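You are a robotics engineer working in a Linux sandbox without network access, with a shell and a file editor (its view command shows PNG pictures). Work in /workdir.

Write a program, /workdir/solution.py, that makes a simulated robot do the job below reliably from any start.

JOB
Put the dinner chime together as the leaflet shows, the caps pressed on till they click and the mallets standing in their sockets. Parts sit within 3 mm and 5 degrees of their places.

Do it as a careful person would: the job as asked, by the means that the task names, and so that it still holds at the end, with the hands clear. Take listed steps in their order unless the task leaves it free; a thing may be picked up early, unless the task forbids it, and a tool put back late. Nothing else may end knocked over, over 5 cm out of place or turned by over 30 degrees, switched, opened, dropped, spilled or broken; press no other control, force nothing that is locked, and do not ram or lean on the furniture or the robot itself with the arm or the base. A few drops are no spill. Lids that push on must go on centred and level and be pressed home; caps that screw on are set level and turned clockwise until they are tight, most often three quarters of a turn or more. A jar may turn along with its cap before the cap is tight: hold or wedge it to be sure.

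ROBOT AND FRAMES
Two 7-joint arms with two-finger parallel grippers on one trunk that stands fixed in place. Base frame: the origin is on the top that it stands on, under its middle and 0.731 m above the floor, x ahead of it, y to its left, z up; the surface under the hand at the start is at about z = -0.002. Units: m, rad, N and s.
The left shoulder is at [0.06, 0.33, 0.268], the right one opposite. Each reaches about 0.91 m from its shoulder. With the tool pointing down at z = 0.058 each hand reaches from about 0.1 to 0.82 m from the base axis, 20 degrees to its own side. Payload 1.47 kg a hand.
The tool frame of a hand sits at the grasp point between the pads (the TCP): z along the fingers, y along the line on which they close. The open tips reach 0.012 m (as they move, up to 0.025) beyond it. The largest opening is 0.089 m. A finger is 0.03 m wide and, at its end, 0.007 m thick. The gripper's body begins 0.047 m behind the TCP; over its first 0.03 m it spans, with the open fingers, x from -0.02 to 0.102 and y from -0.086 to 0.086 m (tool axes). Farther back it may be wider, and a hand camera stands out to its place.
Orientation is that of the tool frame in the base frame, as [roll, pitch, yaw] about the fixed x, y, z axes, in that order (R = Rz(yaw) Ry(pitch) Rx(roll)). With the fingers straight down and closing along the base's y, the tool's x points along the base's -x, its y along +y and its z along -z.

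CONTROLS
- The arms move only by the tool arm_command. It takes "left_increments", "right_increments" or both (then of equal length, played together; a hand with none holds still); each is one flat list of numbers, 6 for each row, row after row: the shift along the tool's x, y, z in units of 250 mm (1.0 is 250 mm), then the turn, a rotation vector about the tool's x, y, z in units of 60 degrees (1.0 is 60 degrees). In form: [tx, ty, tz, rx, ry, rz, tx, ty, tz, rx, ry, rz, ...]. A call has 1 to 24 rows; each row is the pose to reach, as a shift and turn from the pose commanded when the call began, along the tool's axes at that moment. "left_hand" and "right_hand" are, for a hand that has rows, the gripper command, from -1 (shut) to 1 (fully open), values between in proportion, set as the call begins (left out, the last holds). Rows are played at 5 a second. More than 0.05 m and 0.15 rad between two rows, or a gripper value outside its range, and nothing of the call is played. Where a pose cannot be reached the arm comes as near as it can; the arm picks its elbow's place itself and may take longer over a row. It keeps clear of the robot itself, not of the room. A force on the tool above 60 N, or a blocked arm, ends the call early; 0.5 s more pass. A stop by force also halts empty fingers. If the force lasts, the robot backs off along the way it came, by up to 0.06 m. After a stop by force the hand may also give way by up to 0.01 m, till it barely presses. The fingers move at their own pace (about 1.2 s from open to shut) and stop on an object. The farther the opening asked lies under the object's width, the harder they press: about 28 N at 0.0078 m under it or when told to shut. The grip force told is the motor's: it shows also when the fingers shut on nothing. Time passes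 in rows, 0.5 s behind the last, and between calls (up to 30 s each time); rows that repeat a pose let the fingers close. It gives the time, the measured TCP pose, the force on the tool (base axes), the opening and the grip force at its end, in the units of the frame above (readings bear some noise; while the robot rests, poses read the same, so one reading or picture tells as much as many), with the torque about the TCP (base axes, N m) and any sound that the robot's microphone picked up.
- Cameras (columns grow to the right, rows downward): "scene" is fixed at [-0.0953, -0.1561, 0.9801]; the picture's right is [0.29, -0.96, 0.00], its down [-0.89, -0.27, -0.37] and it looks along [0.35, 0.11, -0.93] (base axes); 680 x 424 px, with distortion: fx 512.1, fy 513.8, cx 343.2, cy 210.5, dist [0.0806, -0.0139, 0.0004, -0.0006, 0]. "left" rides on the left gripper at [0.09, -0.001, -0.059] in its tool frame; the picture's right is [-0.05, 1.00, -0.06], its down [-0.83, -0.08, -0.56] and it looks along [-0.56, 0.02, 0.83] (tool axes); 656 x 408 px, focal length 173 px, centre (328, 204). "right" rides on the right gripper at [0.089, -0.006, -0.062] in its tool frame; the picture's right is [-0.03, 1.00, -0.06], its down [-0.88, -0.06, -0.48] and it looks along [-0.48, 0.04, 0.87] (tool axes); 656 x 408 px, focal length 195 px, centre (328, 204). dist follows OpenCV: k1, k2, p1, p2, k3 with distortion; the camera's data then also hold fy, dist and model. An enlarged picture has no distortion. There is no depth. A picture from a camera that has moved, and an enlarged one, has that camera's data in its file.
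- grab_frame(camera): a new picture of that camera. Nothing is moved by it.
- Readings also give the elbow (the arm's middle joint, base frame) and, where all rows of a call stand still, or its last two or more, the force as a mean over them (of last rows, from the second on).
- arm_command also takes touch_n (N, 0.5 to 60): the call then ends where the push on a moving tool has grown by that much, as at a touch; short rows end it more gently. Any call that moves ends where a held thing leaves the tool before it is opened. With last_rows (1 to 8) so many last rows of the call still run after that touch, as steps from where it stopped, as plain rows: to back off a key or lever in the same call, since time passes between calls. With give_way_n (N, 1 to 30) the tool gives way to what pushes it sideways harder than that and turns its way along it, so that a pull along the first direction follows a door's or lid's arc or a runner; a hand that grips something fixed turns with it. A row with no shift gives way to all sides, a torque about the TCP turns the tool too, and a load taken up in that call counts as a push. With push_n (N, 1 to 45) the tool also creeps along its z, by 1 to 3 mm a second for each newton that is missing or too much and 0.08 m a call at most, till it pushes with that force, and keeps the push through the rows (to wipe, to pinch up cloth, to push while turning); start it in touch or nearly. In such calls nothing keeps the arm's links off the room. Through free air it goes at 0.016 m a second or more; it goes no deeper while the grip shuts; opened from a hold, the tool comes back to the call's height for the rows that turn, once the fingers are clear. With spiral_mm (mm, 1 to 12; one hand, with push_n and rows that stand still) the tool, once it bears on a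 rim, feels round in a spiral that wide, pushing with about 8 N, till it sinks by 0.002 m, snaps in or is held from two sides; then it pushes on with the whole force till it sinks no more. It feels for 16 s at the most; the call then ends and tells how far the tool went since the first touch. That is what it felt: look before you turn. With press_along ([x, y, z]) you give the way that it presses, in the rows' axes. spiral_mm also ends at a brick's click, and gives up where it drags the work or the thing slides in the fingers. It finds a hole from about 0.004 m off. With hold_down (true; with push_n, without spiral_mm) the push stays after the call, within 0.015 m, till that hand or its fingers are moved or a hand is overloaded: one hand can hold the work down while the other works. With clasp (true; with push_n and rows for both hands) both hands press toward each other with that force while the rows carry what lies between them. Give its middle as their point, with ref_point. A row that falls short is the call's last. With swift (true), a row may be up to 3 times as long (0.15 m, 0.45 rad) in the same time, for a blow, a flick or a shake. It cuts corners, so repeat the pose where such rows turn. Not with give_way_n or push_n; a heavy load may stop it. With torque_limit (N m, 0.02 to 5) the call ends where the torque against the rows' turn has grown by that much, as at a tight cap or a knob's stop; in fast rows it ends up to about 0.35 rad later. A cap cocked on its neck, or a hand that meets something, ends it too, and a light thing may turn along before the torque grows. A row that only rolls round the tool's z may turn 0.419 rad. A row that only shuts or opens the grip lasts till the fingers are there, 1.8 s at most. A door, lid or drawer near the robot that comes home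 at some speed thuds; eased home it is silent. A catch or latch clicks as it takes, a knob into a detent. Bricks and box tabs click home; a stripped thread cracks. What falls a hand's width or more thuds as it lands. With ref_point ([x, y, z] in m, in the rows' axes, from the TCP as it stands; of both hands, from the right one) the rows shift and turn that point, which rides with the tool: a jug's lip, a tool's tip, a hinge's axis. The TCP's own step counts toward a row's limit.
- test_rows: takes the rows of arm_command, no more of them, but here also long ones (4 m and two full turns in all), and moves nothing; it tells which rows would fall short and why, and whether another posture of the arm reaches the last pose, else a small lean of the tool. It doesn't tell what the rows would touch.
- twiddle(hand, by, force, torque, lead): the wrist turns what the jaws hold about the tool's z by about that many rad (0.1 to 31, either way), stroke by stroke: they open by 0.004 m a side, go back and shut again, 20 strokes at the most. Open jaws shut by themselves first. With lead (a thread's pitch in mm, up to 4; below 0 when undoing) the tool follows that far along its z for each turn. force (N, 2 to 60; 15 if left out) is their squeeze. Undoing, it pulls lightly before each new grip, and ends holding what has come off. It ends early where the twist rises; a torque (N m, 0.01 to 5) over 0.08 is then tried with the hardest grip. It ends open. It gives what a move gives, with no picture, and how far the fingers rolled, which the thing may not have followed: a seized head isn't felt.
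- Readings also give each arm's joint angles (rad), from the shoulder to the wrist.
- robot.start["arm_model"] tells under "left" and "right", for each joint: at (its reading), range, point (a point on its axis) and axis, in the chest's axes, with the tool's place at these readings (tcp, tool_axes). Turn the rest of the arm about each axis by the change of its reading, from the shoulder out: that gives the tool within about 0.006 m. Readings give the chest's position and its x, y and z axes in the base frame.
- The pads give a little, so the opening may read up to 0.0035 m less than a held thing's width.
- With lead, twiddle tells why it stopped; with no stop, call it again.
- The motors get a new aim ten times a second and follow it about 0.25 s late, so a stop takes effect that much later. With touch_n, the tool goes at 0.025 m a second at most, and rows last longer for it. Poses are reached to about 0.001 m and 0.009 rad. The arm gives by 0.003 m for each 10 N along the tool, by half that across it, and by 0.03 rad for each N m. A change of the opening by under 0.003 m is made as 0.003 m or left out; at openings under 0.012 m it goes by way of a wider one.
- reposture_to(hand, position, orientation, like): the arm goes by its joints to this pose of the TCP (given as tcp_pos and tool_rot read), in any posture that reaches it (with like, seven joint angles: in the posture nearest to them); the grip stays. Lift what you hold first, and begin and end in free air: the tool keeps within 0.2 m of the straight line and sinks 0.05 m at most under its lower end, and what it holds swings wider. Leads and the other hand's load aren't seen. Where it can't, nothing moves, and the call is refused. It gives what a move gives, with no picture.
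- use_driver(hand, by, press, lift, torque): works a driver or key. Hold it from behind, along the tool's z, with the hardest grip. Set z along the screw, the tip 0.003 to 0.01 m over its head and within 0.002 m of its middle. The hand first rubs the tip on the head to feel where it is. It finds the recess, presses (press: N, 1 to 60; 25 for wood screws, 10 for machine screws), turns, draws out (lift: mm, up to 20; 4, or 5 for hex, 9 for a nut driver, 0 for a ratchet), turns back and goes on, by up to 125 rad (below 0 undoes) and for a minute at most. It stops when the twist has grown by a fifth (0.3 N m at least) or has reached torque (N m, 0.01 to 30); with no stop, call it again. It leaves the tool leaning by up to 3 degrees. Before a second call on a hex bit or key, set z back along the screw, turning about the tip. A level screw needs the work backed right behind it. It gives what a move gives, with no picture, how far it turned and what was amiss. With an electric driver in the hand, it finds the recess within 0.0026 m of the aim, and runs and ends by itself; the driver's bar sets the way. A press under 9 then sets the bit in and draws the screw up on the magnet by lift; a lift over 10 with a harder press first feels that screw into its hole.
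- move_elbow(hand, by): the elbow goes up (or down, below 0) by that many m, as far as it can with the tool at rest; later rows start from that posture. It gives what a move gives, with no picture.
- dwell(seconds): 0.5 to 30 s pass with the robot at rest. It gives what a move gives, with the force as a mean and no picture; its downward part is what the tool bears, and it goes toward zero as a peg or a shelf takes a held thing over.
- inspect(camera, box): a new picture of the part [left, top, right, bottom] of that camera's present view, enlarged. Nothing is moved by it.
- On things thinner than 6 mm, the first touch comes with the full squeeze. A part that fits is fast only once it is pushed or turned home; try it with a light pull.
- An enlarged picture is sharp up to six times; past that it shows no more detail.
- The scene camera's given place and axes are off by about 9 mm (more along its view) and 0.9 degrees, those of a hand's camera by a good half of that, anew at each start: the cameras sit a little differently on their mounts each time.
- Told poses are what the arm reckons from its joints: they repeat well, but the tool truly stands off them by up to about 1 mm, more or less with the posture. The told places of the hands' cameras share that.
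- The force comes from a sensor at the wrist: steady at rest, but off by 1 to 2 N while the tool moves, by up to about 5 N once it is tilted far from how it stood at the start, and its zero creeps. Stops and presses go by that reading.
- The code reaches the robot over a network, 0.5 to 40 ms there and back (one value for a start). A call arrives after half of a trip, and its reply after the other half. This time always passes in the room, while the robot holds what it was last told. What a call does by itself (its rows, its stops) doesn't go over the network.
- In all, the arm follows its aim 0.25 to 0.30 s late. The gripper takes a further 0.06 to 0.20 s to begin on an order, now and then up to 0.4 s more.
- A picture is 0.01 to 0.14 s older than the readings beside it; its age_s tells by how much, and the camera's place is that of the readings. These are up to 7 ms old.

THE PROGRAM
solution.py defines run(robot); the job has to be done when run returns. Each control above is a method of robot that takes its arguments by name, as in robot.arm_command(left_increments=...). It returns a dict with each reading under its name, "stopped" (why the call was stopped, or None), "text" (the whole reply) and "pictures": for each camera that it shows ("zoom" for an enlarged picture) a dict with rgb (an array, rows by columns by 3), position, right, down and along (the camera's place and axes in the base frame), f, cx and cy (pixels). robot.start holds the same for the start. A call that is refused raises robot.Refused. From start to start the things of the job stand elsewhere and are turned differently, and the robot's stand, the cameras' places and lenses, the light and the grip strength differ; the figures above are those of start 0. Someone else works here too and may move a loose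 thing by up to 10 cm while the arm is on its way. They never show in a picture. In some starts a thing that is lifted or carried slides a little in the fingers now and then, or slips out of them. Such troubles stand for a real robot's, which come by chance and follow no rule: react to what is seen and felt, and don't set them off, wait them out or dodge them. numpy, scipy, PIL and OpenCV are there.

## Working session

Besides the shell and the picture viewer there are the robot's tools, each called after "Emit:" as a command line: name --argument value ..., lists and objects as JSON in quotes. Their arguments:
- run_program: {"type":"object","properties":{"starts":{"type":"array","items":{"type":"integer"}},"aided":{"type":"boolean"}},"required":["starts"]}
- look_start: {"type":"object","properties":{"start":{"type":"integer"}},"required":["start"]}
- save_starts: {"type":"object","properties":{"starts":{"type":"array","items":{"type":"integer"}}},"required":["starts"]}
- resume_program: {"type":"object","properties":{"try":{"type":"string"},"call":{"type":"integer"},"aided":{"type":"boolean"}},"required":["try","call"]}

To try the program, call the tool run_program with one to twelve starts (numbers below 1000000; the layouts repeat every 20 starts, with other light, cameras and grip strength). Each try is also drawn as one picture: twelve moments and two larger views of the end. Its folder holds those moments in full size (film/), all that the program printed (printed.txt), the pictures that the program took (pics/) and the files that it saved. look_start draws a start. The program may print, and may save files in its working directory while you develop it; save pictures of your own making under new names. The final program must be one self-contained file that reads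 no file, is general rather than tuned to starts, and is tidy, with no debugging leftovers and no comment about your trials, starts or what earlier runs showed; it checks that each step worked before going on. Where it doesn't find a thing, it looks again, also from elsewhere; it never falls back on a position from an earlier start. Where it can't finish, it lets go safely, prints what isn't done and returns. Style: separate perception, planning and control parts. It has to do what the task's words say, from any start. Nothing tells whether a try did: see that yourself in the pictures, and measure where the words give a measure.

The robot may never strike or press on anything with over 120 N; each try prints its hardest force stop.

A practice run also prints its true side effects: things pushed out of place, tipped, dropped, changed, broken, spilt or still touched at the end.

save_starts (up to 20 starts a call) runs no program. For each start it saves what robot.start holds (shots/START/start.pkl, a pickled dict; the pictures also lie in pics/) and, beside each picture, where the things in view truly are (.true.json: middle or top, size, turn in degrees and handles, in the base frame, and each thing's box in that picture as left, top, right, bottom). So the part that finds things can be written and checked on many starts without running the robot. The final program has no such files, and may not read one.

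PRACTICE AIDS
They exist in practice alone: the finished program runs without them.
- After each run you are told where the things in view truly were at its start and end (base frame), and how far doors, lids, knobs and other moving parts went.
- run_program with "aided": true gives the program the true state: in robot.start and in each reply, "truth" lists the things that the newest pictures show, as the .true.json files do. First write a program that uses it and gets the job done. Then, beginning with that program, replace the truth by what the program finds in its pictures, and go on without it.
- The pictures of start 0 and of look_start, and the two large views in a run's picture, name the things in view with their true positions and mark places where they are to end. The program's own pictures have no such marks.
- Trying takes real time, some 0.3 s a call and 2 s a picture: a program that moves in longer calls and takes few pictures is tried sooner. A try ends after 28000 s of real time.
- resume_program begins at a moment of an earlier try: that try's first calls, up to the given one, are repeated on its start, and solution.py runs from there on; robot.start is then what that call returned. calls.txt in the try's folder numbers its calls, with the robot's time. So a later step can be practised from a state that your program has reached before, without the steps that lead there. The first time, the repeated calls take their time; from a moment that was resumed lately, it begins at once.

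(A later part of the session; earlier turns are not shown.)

```bash
cd /workdir/dev && cat src/30_planning.py
```

```text
# =============================================================================
# Planning: what is known of the bench, and the room that it leaves
# =============================================================================

def hand_skin(width):
    """Points all over the hand, in the tool frame: those of the finger ends, and the others."""
    blocks = hand_blocks(width)
    return (np.concatenate([lattice(*block, 4 * MM) for block in blocks[:4]]),
            np.concatenate([lattice(*block, 10 * MM) for block in blocks[4:]]
                           + [lattice(*block, 16 * MM) for block in WRIST_BLOCKS]))


class Relief:
    """A map of heights, made of points on the things that stand on a floor."""
    CORNER, EXTENT = np.array([-0.3, -0.9]), np.array([1.3, 1.8])

    def __init__(self, points, floor, step):
        self.step = step
        self.heights = np.full(np.ceil(self.EXTENT / step).astype(int), floor, np.float32)
        np.maximum.at(self.heights.ravel(), self.cells(points), points[:, 2])
        self.grown = {}

    def cells(self, points):
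        index = ((points[..., :2] - self.CORNER) / self.step).astype(int)
        return np.ravel_multi_index(np.moveaxis(index, -1, 0), self.heights.shape, mode='clip')

    def depths(self, pose, skin, margins):
        """How deep a skin in this pose dips into the relief, widened by each of the margins."""
        points = pose.outer(skin)
        cells = self.cells(points)
        for margin in set(margins) - set(self.grown):
            size = 2 * round(margin / self.step) + 1
            disc = cv2.getStructuringElement(cv2.MORPH_ELLIPSE, (size, size))
            self.grown[margin] = cv2.dilate(self.heights, disc).ravel()
        return np.array([(self.grown[margin][cells] - points[:, 2]).max() for margin in margins])


class Room:
    """The room for the hand among the things that are known well, those known roughly and the robot's posts."""

    def __init__(self, things, rough, posts, floor):
        self.fine = Relief(things, floor, 1.5 * MM)
        self.coarse = Relief(things, floor, 4 * MM)
        self.rough = Relief(rough, -1, 5 * MM)
        self.posts = Relief(posts, -1, 5 * MM)

    def crowding(self, poses, width):
        """For each tool pose, a cost that grows as the hand comes nearer to things."""
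        fingers, rest = hand_skin(width)
        whole = np.concatenate([fingers[::4], rest])
        # For a relief and a skin: margins beside and above it in mm, and the costs of not keeping them.
        rules = [(self.fine, fingers, (0, 1.5, 3, 6), (0, 0.2, 0.4, 0.9), (100, 8, 3, 1)),
                 (self.coarse, rest, (0, 4, 8, 16, 28), (-15, 3, 6, 11, 20), (150, 100, 8, 3, 1)),
                 (self.rough, whole, (0, 0, 10, 20, 35), (-25, 0, 10, 20, 35), (150, 30, 8, 4, 2)),
                 (self.posts, whole, (0, 15, 30), (0, 0, 0), (20, 4, 1))]
        costs = np.zeros(len(poses))
        for relief, skin, beside, above, weights in rules:
            depths = np.array([relief.depths(pose, skin, np.multiply(beside, MM)) for pose in poses])
            costs += np.clip((depths / MM + above) / 1.5, 0, 1) @ weights
        return costs

    def lift(self, poses, skin):
        """How much higher than through these poses a skin has to pass to be well clear of all."""
        return max(0, *(relief.depths(pose, skin, [margin])[0] + above for pose, (relief, margin, above)
                        in product(poses, ((self.coarse, 0.016, 0.012), (self.rough, 0.025, 0.03)))))


class Bench:
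    """All that has been seen on the work top, and what has been put in its seat."""

    def __init__(self, feet):
        self.box = None
        self.loose = []
        self.filled = []
        self.woodwork = self.clutter = NO_POINTS
        disc = np.concatenate([compass(96) * radius for radius in np.arange(0, 0.056, 4 * MM)])
        self.posts = np.concatenate([disc + (x, y, 0.3) for x, y in feet])

    @property
    def table(self):
        return self.box.at((0, 0, -BOX_HEIGHT))[2]

    @property
    def covered(self):
        return [seat.kind for seat in self.filled if seat in BAR_SEATS]

    @property
    def seated(self):
        return [seat.part(self.box) for seat in self.filled]

    @property
    def parts(self):
        return [self.box, *self.seated, *self.loose]

    def room(self, taking=None):
        """The room for a hand that is to take this loose part, or none."""
        if self.box is None:
            return Room(NO_POINTS, NO_POINTS, self.posts, 0)
        things = np.concatenate([self.woodwork] + [part.skin for part in self.parts if part is not taking])
        floor = self.table
        if taking and taking.kind not in BAR_LENGTH:
            floor = taking.skin[:, 2].min()
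        return Room(things, self.clutter, self.posts, floor)


# =============================================================================
# Planning: the arm's joints and the ways between poses
# =============================================================================

def pointing(heading, tilt=0.0):
    """Tool axes: fingers down and camera facing `heading`, then tilted so that the camera rises."""
    return turn(UP * heading) @ np.diag([-1.0, 1.0, -1.0]) @ turn(EY * tilt)


class Linkage:
    """An arm's chain of joints, to foresee how it would stand at a tool pose."""

    def __init__(self, model, chest):
        self.at = np.array(model['at'])
        self.points, self.axes = chest.outer(model['point']), unit(np.array(model['axis']) @ chest.R.T)
        self.tool = chest.carrying(Pose(np.array(model['tcp']), np.transpose(model['tool_axes'])))
        self.shoulder = self.points[0]
        self.wrist_sense = -np.sign(self.axes[6] @ self.tool.R[:, 2])
        self.wall = 0.6

    def forward(self, joints):
        """The tool's places, axes and Jacobians, and the wrist's places, at rows of joint angles."""
        R, shift = np.tile(np.eye(3), (len(joints), 1, 1)), np.zeros((len(joints), 3))
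        hinges = []
        for point, axis, angles in zip(self.points, self.axes, (joints - self.at).T):
            hinges.append((R @ point + shift, R @ axis))
            R = R @ turn(angles[:, None] * axis)
            shift = hinges[-1][0] - R @ point
        tcp = R @ self.tool.p + shift
        columns = [np.hstack([np.cross(axis, tcp - point), axis]) for point, axis in hinges]
        return tcp, R @ self.tool.R, np.stack(columns, axis=-1), hinges[5][0]

    def postures(self, poses):
        """The joint angles, elbow up and a little out, at these tool poses, and by how much they miss them."""
        places, axes = np.array([pose.p for pose in poses]), np.array([pose.R for pose in poses])
        azimuth = bearing(places - 0.25 * axes[:, :, 2] - self.shoulder)
        joints = np.tile([0.85, -0.4, -0.7, 2.1, -0.25, 1.3, 0], (len(poses), 1))
        joints[:, 0] += azimuth * self.axes[0, 2]
        joints[:, 6] = (bearing(axes[:, :, 0]) - azimuth) * self.wrist_sense
        for _ in range(25):
            tcp, R, slopes, _ = self.forward(joints)
            slopes[:, :, 2] = 0
            miss = np.hstack([places - tcp, turn_of(axes @ R.transpose(0, 2, 1))])
            back = slopes.transpose(0, 2, 1)
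            step = (back @ np.linalg.solve(slopes @ back + 1e-4 * np.eye(6), miss[..., None]))[..., 0]
            joints += step / np.maximum(1, abs(step).max(1, keepdims=True) / 0.3)
        joints[:, 6] = wrapped(joints[:, 6])
        return joints, np.linalg.norm(miss, axis=1)

    def strain(self, poses, present):
        """For each tool pose, a cost that grows with the way there, toward the joints' limits, as the arm
        folds up, and as the wrist leaves the space over the bench or nears the trunk or the other arm."""
        joints, miss = self.postures(poses)
        low, high = (-2.6, -1.3, -1, 0.6, -1.4, 0.5, -2.45), (2.6, 1.3, 1, 2.9, 1.4, 2.4, 2.3)
        excess = abs(joints - np.clip(joints, low, high))
        tcp, R, _, wrist = self.forward(joints)
        wrist, flange = wrist[:, :2], (tcp - 0.28 * R[:, :, 2])[:, :2]
        beyond = np.maximum(abs(wrist), abs(flange)) - (self.wall - 0.07, 0.45)
        trespass = np.maximum(0, [*(1.5 * beyond.T), (joints[:, 3] - 3) / 2.5, 0.16 - distance(wrist, 0),
                                  0.24 - distance(wrist, self.shoulder[:2] * (1, -1)),
                                  -flange[:, 1] * np.sign(self.shoulder[1]) - 0.21])
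        return (0.3 * abs(joints - present).sum(1) + 30 * (excess ** 2).sum(1)
                + ((trespass / 0.012) ** 2).sum(0) + 300 * (miss > 0.003))


def between(a, b, shift_step, turn_step):
    """Poses on the straight way from a to b, with b but without a."""
    spin = turn_of(b.R @ a.R.T)
    n = int(max(distance(a.p, b.p) / shift_step, np.linalg.norm(spin) / turn_step)) + 1
    return [Pose(a.p + (b.p - a.p) * k / n, turn(spin * k / n) @ a.R) for k in range(1, n + 1)]


def arc(linkage, start, joints, goal):
    """Poses from start to goal, round the shoulder, on which the wrist turns within its range."""
    def polar(pose):
        offset, lean = pose.p - linkage.shoulder, swing(-UP, pose.R[:, 2])
        return np.r_[bearing(offset), np.hypot(*offset[:2]), offset[2],
                     bearing(-lean.T @ pose.R[:, 0]), turn_of(lean)]

    a, b = polar(start), polar(goal)
    wanted = (linkage.postures([goal])[0][0, 6] - joints[6]) * linkage.wrist_sense + b[0] - a[0]
    b[3] = a[3] + wanted + wrapped(b[3] - a[3] - wanted)
    change = abs(b - a)
    way = np.linalg.norm(change[:3] * (max(a[1], b[1]), 1, 1))
    n = int(max(way / 0.035, (change[3] + np.linalg.norm(change[4:])) / 0.13)) + 2
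    return [Pose(linkage.shoulder + turn(UP * azimuth) @ (radius, 0, z), turn(lean) @ pointing(heading))
            for azimuth, radius, z, heading, *lean in np.linspace(a, b, n)]


def route(linkage, start, joints, goal, room, skin):
    """The way up, across and down from start to goal on which a skin clears all things.

    The poses at its corners come three times, as the arm would cut them otherwise.
    """
    top = max(start.p[2], goal.p[2])
    level = [pose.shifted(UP * (top - pose.p[2])) for pose in (start, goal)]
    across = arc(linkage, level[0], joints, level[1])
    lift = room.lift(across, skin)
    across = [pose.shifted(UP * lift) for pose in across]
    return across[:1] * 2 + across + across[-1:] * 2 + [goal]


# =============================================================================
# Planning: where to look from, how to grip and how to put down
# =============================================================================

TIPPING_TILTS = (-8, 60)


def vantage(camera, point, reach, heading, tilt, ahead=14, aside=0):
    """The tool pose from which the camera sees a point, `reach` away, so many degrees `ahead`
    and `aside` of the fingers' direction. Heading and tilt are in degrees too."""
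    R = pointing(heading * DEG, tilt * DEG)
    ray = turn(-ahead * DEG * EY) @ turn(aside * DEG * EX) @ UP
    return Pose(point - R @ (ray * reach + camera.mount.p), R)


@dataclass(frozen=True, eq=False)
class Grip:
    """A tool pose that pinches a point, the fingers' opening on the way in, and a cost for being second best."""
    tool: Pose
    point: np.ndarray
    opening: float
    cost: float


def pinch(part, point, R, aside, sink, play, cost):
    """The grip that has a point `aside` of the pads' middle and their lower corners `sink` under it."""
    corner = PAD_HALF * abs(R[2, 0]) + aside * R[2, 0]
    depth = (sink - corner) / -R[2, 2]
    tool = Pose(point - R @ (aside, 0, finger_reach(part.girth) - depth), R)
    return Grip(tool, point, part.girth + 2 * play, cost + max(0, 6 - play / MM))


def bar_grips(bar):
    """Across the bar, best near its middle."""
    end = BAR_LENGTH[bar.kind] / 2
    places = np.outer((1, -1), (14, 30, end - 22, end - 2)).ravel()
    for flip, tilt, along, share, play in product((0, np.pi), (0, -12, 15), (0, *places), (1.2, 0.75, 0.5), (6, 4, 2.5)):
        yield pinch(bar, bar.at((along, 0, 0)), bar.R @ pointing(flip, tilt * DEG), 0,
                    (share * BAR_THICK + abs(tilt) / 10) * MM * bar.tall, play * MM,
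                    abs(tilt) / 2 + abs(along) / 4 + 20 * (1.2 - share) ** 2)


def cap_grips(cap):
    """Round a standing cap from above, with its rim left free."""
    holds = ((0, 0), (0, -8), (0, 8), (0, -12), (0, 12), (-15, 5), (-15, -11), (-28, 8), (15, -5), (15, 11))
    for heading, (tilt, aside), sink, play in product(np.arange(0, 360, 15), holds, (4, -0.5), (7, 3)):
        yield pinch(cap, cap.p, pointing(heading * DEG, tilt * DEG), aside * MM,
                    (sink + abs(tilt) / 22) * MM * cap.tall, play * MM,
                    abs(tilt) / 8 + aside ** 2 / 20 + 2 * (4 - sink))


def tipping_grips(cap):
    """A cap that has to be tipped over, at the pads' edge that is lowest while the hand leans.

    The hand leans either as it takes the cap or as it puts it down. Taken by its
    end faces, a lying cap can at least be brought to a clear spot.
    """
    lying = abs(cap.R[2, 2]) < 0.7
    skews = (0, -12, 12, -90, 90) if lying else range(0, 360, 15)
    for skew, tilt, spare, play in product(skews, (0, *TIPPING_TILTS), (1.5, 3.5), (7, 3)):
        heading = bearing(cap.R[:, 2] * (1 if tilt > 0 else -1)) + skew * DEG
        yield pinch(cap, cap.p, pointing(heading, tilt * DEG), (-11 if tilt > 0 else -9) * MM,
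                    cap.p[2] - cap.skin[:, 2].min() - spare * MM, play * MM,
                    lying * abs(skew) / 4 + 3 * (spare - 1.5) + 2 * (tilt < 0))


def mallet_grips(mallet):
    """By the shaft below the head, leaning over the head, so that a quarter turn stands it up."""
    to_head = mallet.R[:, 2]
    slope = swing(unit(to_head * (1, 1, 0)), to_head)
    leans = {40: 0, 50: 1, 32: 2, -28: 10, -15: 15}
    for tilt, roll, gap, sink in product(leans, (0, -10, 10, -20, 20), (36, 44, 52, 60, 70), (9, 7, 5.5)):
        R = turn(to_head * roll * DEG) @ slope @ pointing(bearing(to_head * np.sign(tilt)), tilt * DEG)
        yield pinch(mallet, mallet.mark - to_head * gap * MM, R, -8 * MM * np.sign(tilt), sink * MM,
                    (6 - abs(roll) / 10) * MM, leans[tilt] + abs(roll) / 10 + abs(gap - 52) / 10 + 1.5 * (9 - sink))


def right_way_up(part):
    """Whether a part lies so that one grip can take it to its seat."""
    return part.kind == 'mallet' or part.R[2, 2] > (0.9 if part.kind == 'cap' else 0)


def grips(part):
    if part.kind == 'cap':
        return list(cap_grips(part) if right_way_up(part) else tipping_grips(part))
    if part.kind == 'mallet':
        return list(mallet_grips(part))
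    return list(bar_grips(part if right_way_up(part) else part.overturned()))


def likeness(poses, others):
    """For each tool pose, how many of the others it is much like."""
    corners = lattice((-0.015, -0.02, -0.03), (0.015, 0.02, 0.025), 1)
    apart = [[distance(pose.outer(corners), other.outer(corners)).mean() for other in others] for pose in poses]
    return np.exp(np.reshape(apart, (len(poses), len(others))) / -0.012).sum(1)


def tightness(options, room, failed):
    """For each grip, a cost that grows as the hand comes nearer to things, and to tool poses that have failed."""
    costs = 20 * likeness([grip.tool for grip in options], failed)
    for opening in {grip.opening for grip in options}:
        some = [k for k, grip in enumerate(options) if grip.opening == opening]
        costs[some] += room.crowding([options[k].tool for k in some], opening)
    return costs


def grip_costs(options, tight, part, goals, room, linkage, joints):
    """What each grip costs in all, with putting the part down in the best of the poses `goals`."""
    poses = [grip.tool for grip in options]
    costs = tight + [grip.cost for grip in options] + linkage.strain(poses, joints)
    if goals:
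        onward = np.full(len(options), 200.0)
        for k in np.argsort(costs)[:40]:
            ends = [tool_for(poses[k].seeing(part), goal) for goal in goals]
            onward[k] = min(200, *(room.crowding(ends, release_opening(part)) + linkage.strain(ends, joints)))
        costs += onward
    return costs


@dataclass(frozen=True, eq=False)
class Nudge:
    """A stroke of the shut fingers, which either press on a part and drag it, or push it from behind."""
    tool: Pose
    shift: np.ndarray
    pressing: bool


def freeing_shifts(part, box, room):
    """Level shifts that a part has room for, the best first, each with a cost for how hard it then is to grip."""
    options = sorted(grips(part), key=lambda grip: grip.cost)
    tools = [grip.tool for grip in options[:len(options) // 2:len(options) // 80 + 1]]
    middle, skin = part.skin.mean(0), part.inner(part.skin[::7])

    def on_box(point, inset):
        return (abs(box.inner(point) / box.stretch)[:2] < np.subtract(BOX_HALF, inset)).all()

    def caught(shift):
        return max(0, *(relief.depths(part.shifted(shift), skin, [0])[0]
                        for relief in (room.fine, room.rough, room.posts)))

    lengthwise = {'cap': box.R[:, 0], 'mallet': part.R[:, 2]}.get(part.kind, part.R[:, 0])
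    shifts = []
    for way in compass(12) @ turn(UP * bearing(lengthwise)).T:
        hindrance = 0
        for length in (8, 16, 25, 35, 50, 65, 80, 100):
            shift = way * length * MM
            hindrance = max(hindrance, caught(shift) - caught(0) - 1.5 * MM)
            if hindrance > 6 * MM:
                break
            falls = on_box(middle, 0) and not on_box(middle + shift, 4 if part.kind == 'cap' else 20)
            crowding = room.crowding([tool.shifted(shift) for tool in tools], part.girth + 0.012)
            shifts.append((shift, np.sort(crowding)[:4].mean() + length / 5 + 40 * falls + 15 * hindrance / MM))
    return sorted(shifts, key=lambda option: option[1])


def nudges(part, box, room):
    """Strokes that bring a part to where the fingers have room to grip it, and their costs."""
    skin, middle, tips = part.skin, part.skin.mean(0), UP * finger_reach(0)
    options, costs = [], []
    for (shift, cost), heading in product(freeing_shifts(part, box, room)[:12], np.arange(0, 360, 30) * DEG):
        way = unit(shift)
        R = pointing(bearing(way) + heading)
        along, across = (skin - middle) @ way, (skin - middle) @ np.cross(UP, way)
        behind = along[abs(across) < 7 * MM].min() - abs(way @ R) @ (PAD_HALF, 7 * MM, 0) - 3 * MM
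        starts = [(middle + way * behind - 1.5 * MM * UP, False)] * int(abs(np.sin(2 * heading)) < 0.1)
        for place in (middle, middle + 8 * MM * way) * (part.kind != 'cap'):
            top = skin[distance(skin[:, :2], place[:2]) < 0.012, 2].max()
            starts.append((np.append(place[:2], top), True))
        for place, pressing in starts:
            nudge = Nudge(Pose(place + tips, R), shift + 3 * MM * way * (not pressing), pressing)
            path = [nudge.tool.shifted(share * nudge.shift) for share in np.linspace(0, 1, 5)]
            options.append(nudge)
            costs.append(cost + room.crowding(path, 0).max() + 5 * (not pressing))
    return options, np.array(costs)


def tipped_poses(load, cap, room, shoulder):
    """Tool poses that set a held cap down tipped over, on clear spots near where it lay, with their costs."""
    floor = room.coarse.heights.min()
    spots = level_grid(cap.p[:2] - 0.15, cap.p[:2] + 0.15, floor + 0.012, 0.02).reshape(-1, 3)
    costs = 15 * distance(spots, cap.p) + 200 * np.maximum(0, 0.23 - distance(spots[:, :2], shoulder[:2]))
    for relief in (room.coarse, room.rough, room.posts):
        costs += [(relief.depths(Pose(spot, np.eye(3)), [-0.01 * UP], (0.02, 0.028, 0.036)) > 0) @ (100, 5, 2)
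                  for spot in spots]
    axes = [pointing(heading * DEG, tilt * DEG) for heading, tilt in product(range(0, 360, 20), TIPPING_TILTS)]
    choices = list(product(np.argsort(costs)[:16], axes))
    return ([Pose(spots[k] - R @ load.p, R) for k, R in choices],
            np.array([costs[k] + 60 * (1 - (R @ load.R)[2, 2]) for k, R in choices]))


def offering_poses(outward):
    """Tool poses in which a hand holds its load out to the other one, clear of the bench."""
    return [Pose(np.array([x, 0, z]), pointing(90 * DEG * outward, 90 * DEG))
            for z, x in product((0.25, 0.3, 0.2), (0.3, 0.26, 0.34))]


def taking_over(bar, held_at):
    """The best grip from the spotted side on a bar that the other hand holds at this point."""
    level = replace(bar, p=np.zeros(3), R=np.eye(3))
    free = [grip for grip in bar_grips(level) if abs(grip.point[0] - bar.inner(held_at)[0]) > 2 * PAD_HALF + 9 * MM
            and bar.carrying(grip.tool).R[2, 0] > 0]
    grip = min(free, key=lambda grip: grip.cost)
    return replace(grip, tool=bar.carrying(grip.tool), point=bar.outer(grip.point))


def release_opening(part):
    """An opening that frees a part, and lets a mallet's head pass."""
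    return part.girth + {'cap': 0.012, 'mallet': 0.030}.get(part.kind, 0.008)


def retreat(tool, part):
    """The poses by which the hand leaves a part that it has put down."""
    return [tool.shifted(-tool.R[:, 2] * way) for way in (0.012, 0.07 if part.kind == 'mallet' else 0.03)]


def tool_for(load, goal):
    """The tool pose that brings a load, given in the tool frame, to the pose `goal`."""
    return goal.carrying(load.seeing(Pose(np.zeros(3), np.eye(3))))


def seatings(seat, box):
    """The poses that a part may have in its seat."""
    return [seat.part(box, spin * DEG) for spin in range(0, 360, 180 if seat in BAR_SEATS else 20)]


def nearest_seating(seat, box, part):
    """The pose in its seat to which a part comes by the least turn."""
    level = swing(part.R[:, 2], box.R[:, 2]) @ part.R
    spin = bearing(seat.part(box).R.T @ level[:, 0])
    return seat.part(box, np.round(spin / np.pi) * np.pi if seat in BAR_SEATS else spin)


def settled_in_grip(part, point, tool):
    """A part in the tool frame, after the pads have centred it at this point and squared it."""
    load, point = tool.seeing(part), tool.inner(point)
    if part.kind in BAR_LENGTH:
        square = swing(load.R[:, 1], EY * np.sign(load.R[1, 1]))
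    else:
        square = swing(load.R[:, 2], unit(load.R[:, 2] * (1, 0, 1)))
    return Pose(point * (1, 0, 1), square).carrying(load.shifted(-point))
```

```bash
cd /workdir/dev && sed -n 1,360p src/40_control.py
```

```text
# =============================================================================
# Control: one arm
# =============================================================================

class Setback(Exception):
    """A step has not worked out; another go at it may."""


class Slip(Setback):
    """A part has left the fingers."""


class Cramp(Setback):
    """An arm cannot go on in the posture that it has come into."""


class Arm:
    """Moves one arm, keeps its readings and takes its camera's pictures."""

    def __init__(self, robot, side):
        self.robot, self.side = robot, side
        self.outward = 1 if side == 'left' else -1
        self.clicked = self.cramped = False
        self.load = self.pinch = None
        self.take(robot.start)
        self.aim = self.tool
        self.camera = Camera(robot.start['pictures'][side], self.tool)
        chest = Pose(np.array(robot.start['chest position']), np.transpose(robot.start['chest axes']))
        self.linkage = Linkage(robot.start['arm_model'][side], chest)
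        self.rest = Pose(self.linkage.shoulder + (0.26, 0.07 * self.outward, 0.04),
                         pointing(70 * DEG * self.outward))

    def take(self, reply):
        def reading(name):
            return np.array(reply[f'{self.side}_{name}'], float)

        self.tool = Pose(reading('tcp_pos'), Rotation.from_euler('xyz', reading('tool_rot')).as_matrix())
        self.width, self.joints = float(reading('width')), reading('joint angles')
        self.force, self.elbow = reading('contact_force'), reading('elbow')
        self.clicked |= any(sound in str(reply.get('heard')) for sound in ('snap', 'click'))

    def rows(self, poses):
        """These poses as the rows of a call."""
        rows = [np.zeros(6)]
        for pose in map(self.aim.seeing, poses):
            spin = turn_of(pose.R)
            spin = min((spin, spin - 2 * np.pi * unit(spin)), key=lambda s: distance(s, rows[-1][3:] * 60 * DEG))
            rows.append(np.r_[pose.p / 0.25, spin / (60 * DEG)])
        return {f'{self.side}_increments': np.ravel(rows[1:]).tolist()}

    def reaches(self, poses):
        some = [poses[k] for k in np.unique(np.linspace(0, len(poses) - 1, 24).round().astype(int))]
        try:
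            return 'every row is in reach' in self.robot.test_rows(**self.rows(some))['text']
        except self.robot.Refused:
            return False

    def play(self, poses, **options):
        """Plays the rows that lead through these poses and comes to rest; False if it is stopped."""
        steps = [step for a, b in zip([self.aim] + poses, poses) for step in between(a, b, 0.04, 0.14)]
        steps += steps[-1:] * 2
        for k in range(0, len(steps), 20):
            reply = self.robot.arm_command(**self.rows(steps[k:k + 20]), **options)
            self.take(reply)
            if reply['stopped']:
                self.aim = self.tool
                return False
            if 'out of reach' in reply['text']:
                self.aim, self.cramped = self.tool, True
                raise Cramp(f'the {self.side} arm did not get to its pose')
            self.aim = steps[k:k + 20][-1]
        return True

    def move(self, *poses):
        """Goes through free air, and keeps what it takes to be commanded in step with the readings."""
        for _ in range(3):
            arrived = self.play(list(poses))
            self.check_load()
            if not arrived:
                raise Setback(f'the {self.side} arm was stopped on its way')
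            shift, spin = self.tool.p - self.aim.p, turn_of(self.tool.R @ self.aim.R.T)
            if np.linalg.norm(shift) < 2 * MM and np.linalg.norm(spin) < 0.015:
                self.aim = Pose(self.aim.p + 0.3 * shift, turn(0.3 * spin) @ self.aim.R)
                return
            self.aim, poses = self.tool, poses[-1:]
        raise Setback(f'the {self.side} arm does not hold its pose')

    def feel(self, shift, force, pace=2 * MM):
        """Goes straight on by `shift`, `pace` a row, or till it meets this force; True if it met it."""
        start, way = self.aim, unit(shift)
        met = not self.play(between(start, start.shifted(shift), pace, 1), touch_n=force)
        if met:
            self.aim = start.shifted(way * ((self.tool.p - start.p) @ way))
        return met

    def open_to(self, opening):
        if abs(opening - self.width) > 1 * MM:
            self.play([self.aim], **{f'{self.side}_hand': float(2 * opening / MAX_OPENING - 1)})

    def holds(self, part):
        return abs(self.width - part.girth + 1 * MM) < 3 * MM

    def check_load(self):
        if self.load and not self.holds(self.load):
            self.load = None
            raise Slip('it has slipped out of the fingers')

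    def look(self, points=None, margin=0.0):
        """A new view; one enlarged to these points and a margin round them, if any are given."""
        if points is None:
            picture = self.robot.grab_frame(camera=self.side)['pictures'][self.side]
        else:
            points = np.concatenate([np.reshape(points, (-1, 3)) + margin * way for way in (*compass(4), UP, -UP)])
            box = self.camera.window(self.tool, points)
            picture = self.robot.inspect(camera=self.side, box=box)['pictures']['zoom']
        return View(picture, self.camera, self.tool, self.width)

    def skin(self):
        """Points all over the hand and its load, in the tool frame."""
        return np.concatenate([*hand_skin(self.width), self.load.skin[::7] if self.load else NO_POINTS])

    def route_to(self, goal, room):
        return route(self.linkage, self.aim, self.joints, goal, room, self.skin())

    def choose(self, ways, costs, room):
        """The index of the cheapest of some short ways that is in reach, with the route to its start."""
        for index in np.argsort(costs)[:30]:
            if costs[index] < 250:
                way_there = self.route_to(ways[index][0], room)
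                if self.reaches(way_there + ways[index][1:]):
                    return index, way_there
        self.cramped = not self.resting
        raise (Cramp if self.cramped else Setback)(f'the {self.side} arm finds no pose in reach')

    def raise_elbow(self):
        """Brings the elbow back up if it has sagged toward what may stand beside the bench."""
        if self.elbow[2] < self.linkage.shoulder[2] + 0.18 and abs(self.joints[2]) > 0.5:
            self.take(self.robot.move_elbow(hand=self.side, by=0.2))

    @property
    def resting(self):
        return distance(self.aim.p, self.rest.p) < 0.01

    @property
    def twisted(self):
        """Whether the arm has wound itself up toward the end of its range."""
        return self.cramped or abs(self.joints[2]) > 2

    def retire(self, room):
        """Goes to rest; by the joints from as high as it gets, where the straight way is out of reach."""
        way = self.route_to(self.rest, room)
        with suppress(Cramp):
            self.move(*way[:None if self.reaches(way) else 1])
        if self.twisted or not self.resting:
            self.unwind()
        self.raise_elbow()

    def unwind(self):
        """Takes up the resting pose with the elbow up and the wrist within its range."""
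        position = [float(x) for x in self.rest.p]
        orientation = Rotation.from_matrix(self.rest.R).as_euler('xyz').tolist()
        like = self.linkage.postures([self.rest])[0][0].tolist()
        self.take(self.robot.reposture_to(hand=self.side, position=position, orientation=orientation, like=like))
        self.aim, self.cramped = self.tool, False


# =============================================================================
# Control: looking about
# =============================================================================

# Views of the box for calibration: the arguments of vantage, with headings to the arm's own side.
CALIBRATION_VIEWS = ((0.28, 15, 10, 14, -30), (0.28, 15, 10, 14, 30), (0.25, 50, -20, 12, 0), (0.21, 85, 30, 28, 0),
                     (0.26, 110, -5, 38, 0), (0.20, 140, 8, 16, 0), (0.28, 175, 5, 14, -30), (0.28, 175, 5, 14, 30))
# Stations for surveying an arm's side: the place looked at (x, y to that side) and the heading.
MIDDLE_STATIONS = ((0.22, 0.0, 10), (0.30, -0.10, 70), (0.38, 0.0, 170))
SIDE_STATIONS = ((0.30, 0.17, 140), (0.35, 0.33, 95), (0.24, 0.29, 55))
# The middles of the patches in which a missing part is sought, from the left to the right.
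SEARCH_PLACES = np.array([(x, y, 0) for y in (0.36, 0.12, -0.12, -0.36) for x in (0.36, 0.2)])


class Scout:
    """Takes the cameras where they are needed, and keeps the bench up to date."""

    def __init__(self, arms, bench):
        self.arms, self.bench = arms, bench
        self.wide_views = []
        self.fruitless_headings = []

    def call(self, arm):
        """Gets this arm, or none, ready for work, and sends the others to rest."""
        for other in self.arms:
            if other is not arm and not other.resting:
                other.retire(self.bench.room())
        if arm and arm.twisted:
            arm.retire(self.bench.room())
        return arm

    def arm_at(self, point):
        return self.call(min(self.arms, key=lambda arm: distance(arm.linkage.shoulder, point)))

    def tour(self, arm, poses):
        """Takes the arm to each of these poses that is in its reach, and yields there."""
        self.call(arm)
        room = self.bench.room()
        for pose in poses:
            way = arm.route_to(pose, room)
            if arm.reaches(way):
                arm.move(*way)
                yield pose

    def stations(self, arm, stations):
        return self.tour(arm, [vantage(arm.camera, np.array([x, y * arm.outward, 0]), 0.33,
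                                       heading * arm.outward, 16, 20) for x, y, heading in stations])

    def views_of(self, arm, points, margin, reach):
        """Three enlarged views of these points from above, a hand's breadth apart."""
        room, middle = self.bench.room(), (points.min(0) + points.max(0)) / 2
        ways, costs = [], []
        for heading, tilt, more in product(range(0, 360, 20), (14, 0, -20), (0, 0.06)):
            pose = vantage(arm.camera, middle, reach + more, heading, tilt, 12)
            corners = np.array([(0, 0.3, 0), (-0.35, 0, 0), (0, -0.3, 0)]) @ turn(UP * heading * DEG).T
            ways.append([pose.shifted(corner * (reach + more)) for corner in corners])
            tried = sum(abs(wrapped(heading * DEG - other)) < 30 * DEG for other in self.fruitless_headings[-2:])
            costs.append((14 - tilt) / 8 + 40 * more + 3 * tried)
        for poses in zip(*ways):
            costs = costs + room.crowding(poses, arm.width) + arm.linkage.strain(poses, arm.joints) / 2
        index, way_there = arm.choose(ways, costs, room)
        arm.move(*way_there)
        arm.raise_elbow()
        views = [arm.look(points, margin)]
        for pose in ways[index][1:]:
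            arm.move(pose)
            views.append(arm.look(points, margin))
        return views

    def get_bearings(self):
        """Calibrates the cameras on the box, and finds the parts and what stands round them."""
        self.wide_views = []
        for arm in self.arms:
            arm.camera.balance(arm.look())
        self.seek_box()
        self.calibrate()
        for arm in reversed(self.arms):
            self.survey(arm)
        for view in self.wide_views:
            view.refresh()
        self.bench.clutter = things = clutter(self.wide_views, self.bench.table, self.bench.box)
        top_edge = things[things[:, 2] > self.bench.table + 0.25]
        for arm in self.arms if len(top_edge) else ():
            arm.linkage.wall = top_edge[:, 0].mean() + 0.05

    def seek_box(self):
        """Finds the box roughly, wherever it stands."""
        for arm in sorted(self.arms, key=lambda arm: not arm.load):
            for _ in self.stations(arm, MIDDLE_STATIONS):
                box = find_box(arm.look(), self.bench.box, self.bench.covered)
                if box:
                    self.bench.box = box
                    return
        raise Setback('the box is not to be seen')

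    def calibrate(self):
        """Fits the errors of both cameras, and the box's size and height, to views from all round."""
        box, views = self.bench.box, []
        for arm in self.arms:
            poses = [vantage(arm.camera, box.p, reach, heading * arm.outward, *angles)
                     for reach, heading, *angles in CALIBRATION_VIEWS]
            for pose in self.tour(arm, poses):
                views.append(arm.look(box.skin[::50], 0.012))
                if pose in poses[:2]:
                    self.wide_views.append(arm.look())
        box = calibrated([arm.camera for arm in self.arms], views)
        if box is None:
            raise Setback('the views of the box do not agree')
        self.bench.box = box

    def survey(self, arm):
        """Looks over an arm's side of the bench."""
        (near, _), (far, side) = WORK_AREA
        views = []
        for _ in self.stations(arm, SIDE_STATIONS):
            below = (arm.tool.outer(arm.camera.mount.p) * (1, 1, 0) + (0.3, 0.28 * arm.outward, 0)) / 2
            views.append(arm.look(below + 0.25 * compass(8)))
            self.wide_views.append(arm.look())
        if len(views) < 2:
            raise Setback(f'the {arm.side} arm cannot look over its side')
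        area = np.column_stack([(near, far), sorted((-0.12 * arm.outward, side * arm.outward))])
        self.take_in(views, area, self.bench.table + 0.02)

    def take_in(self, views, area, z, wanted=None):
        """Notes the loose parts and the woodwork that the views show in an area, about at the height z."""
        def in_sight(points):
            inside = ((points[:, :2] > area[0]) & (points[:, :2] < area[1])).all(1)
            return inside & (sum(view.shows(points) for view in views) >= 2)

        bench, seated, found = self.bench, self.bench.seated, []
        for kind in ('mallet', 'cap', *BAR_LENGTH):
            if any(seat.kind == kind and seat not in bench.filled for seat in SEATS):
                parts = find_parts(kind, views, bench.box, z, area)
                if kind == wanted and kind in BAR_LENGTH and not parts:
                    parts = find_parts(kind, views, bench.box, z, area, by_holes=True)
                if kind == 'mallet' and parts and not wanted:
                    bench.box = replace(bench.box, tall=parts[0].tall)
                found += [part for part in parts if all(distance(part.mark, s.mark) > 0.01 or s.kind != kind
                                                        for s in seated)]
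        bench.loose = found + [part for part in bench.loose if not in_sight(part.mark + 0.02 * compass(4)).all()
                               and all(distance(part.mark, other.mark) > 0.012 for other in found)]
        bench.woodwork = np.concatenate([bench.woodwork[~in_sight(bench.woodwork)],
                                         tray_woodwork(views, area, bench.box, bench.loose + seated)])

    def look_at(self, points, margin, reach, wanted):
        """Takes in all that lies round these points; gives the arm that has looked."""
        arm = self.arm_at(points.mean(0))
        area = np.array([points.min(0) - margin, points.max(0) + margin])[:, :2]
        self.take_in(self.views_of(arm, points, margin, reach), area, points[:, 2].mean(), wanted)
        return arm

    def look_round(self, place, wanted):
        """Takes in the patch of the bench under this place."""
        self.look_at(np.append(place[:2], self.bench.table + 0.025) + 0.19 * compass(8), 0, 0.31, wanted)

    def examine(self, rough):
        """Measures a part from close by; None if it is no longer about where it was seen."""
        known = list(self.bench.loose)
        arm = self.look_at(rough.skin[::20], 0.03, 0.2, rough.kind)
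        self.bench.loose = [part for part in self.bench.loose if part is not rough]
        for part in self.bench.loose:
            if part.kind == rough.kind and part not in known and distance(part.mark, rough.mark) < 0.015:
                return part
        self.fruitless_headings.append(bearing(-arm.aim.R[:, 0]))
        return None

    def locate(self, kind):
        """A loose part of this kind, freshly measured. If none is where it was seen, it is sought ever farther."""
        unsearched, refuted = list(SEARCH_PLACES), []
        while len(refuted) < 8:
            known = [part for part in self.bench.loose
                     if part.kind == kind and all(distance(part.mark, place) > 0.01 for place in refuted)]
            if known:
                rough = max(known, key=lambda part: part.match)
                if part := self.examine(rough):
                    return part
                refuted.append(rough.mark)
                self.look_round(rough.mark, kind)
            elif unsearched:
                self.look_round(unsearched.pop(0 if kind in BAR_LENGTH else -1), kind)
            else:
                break
        raise Setback('it is not to be found')

    def track_box(self, views, close_views=(), hidden_by=()):
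        """Updates the box's place from these views; False if it isn't about where it was."""
        bench = self.bench
        hidden_by = [*hidden_by, *(seat.part(bench.box) for seat in bench.filled if seat not in BAR_SEATS)]
        box = tracked(bench.box, bench.covered,
                      *([view.without(hidden_by) for view in some] for some in (views, close_views)))
        bench.box = box or bench.box
        return box is not None

    def view_box(self, arm):
```

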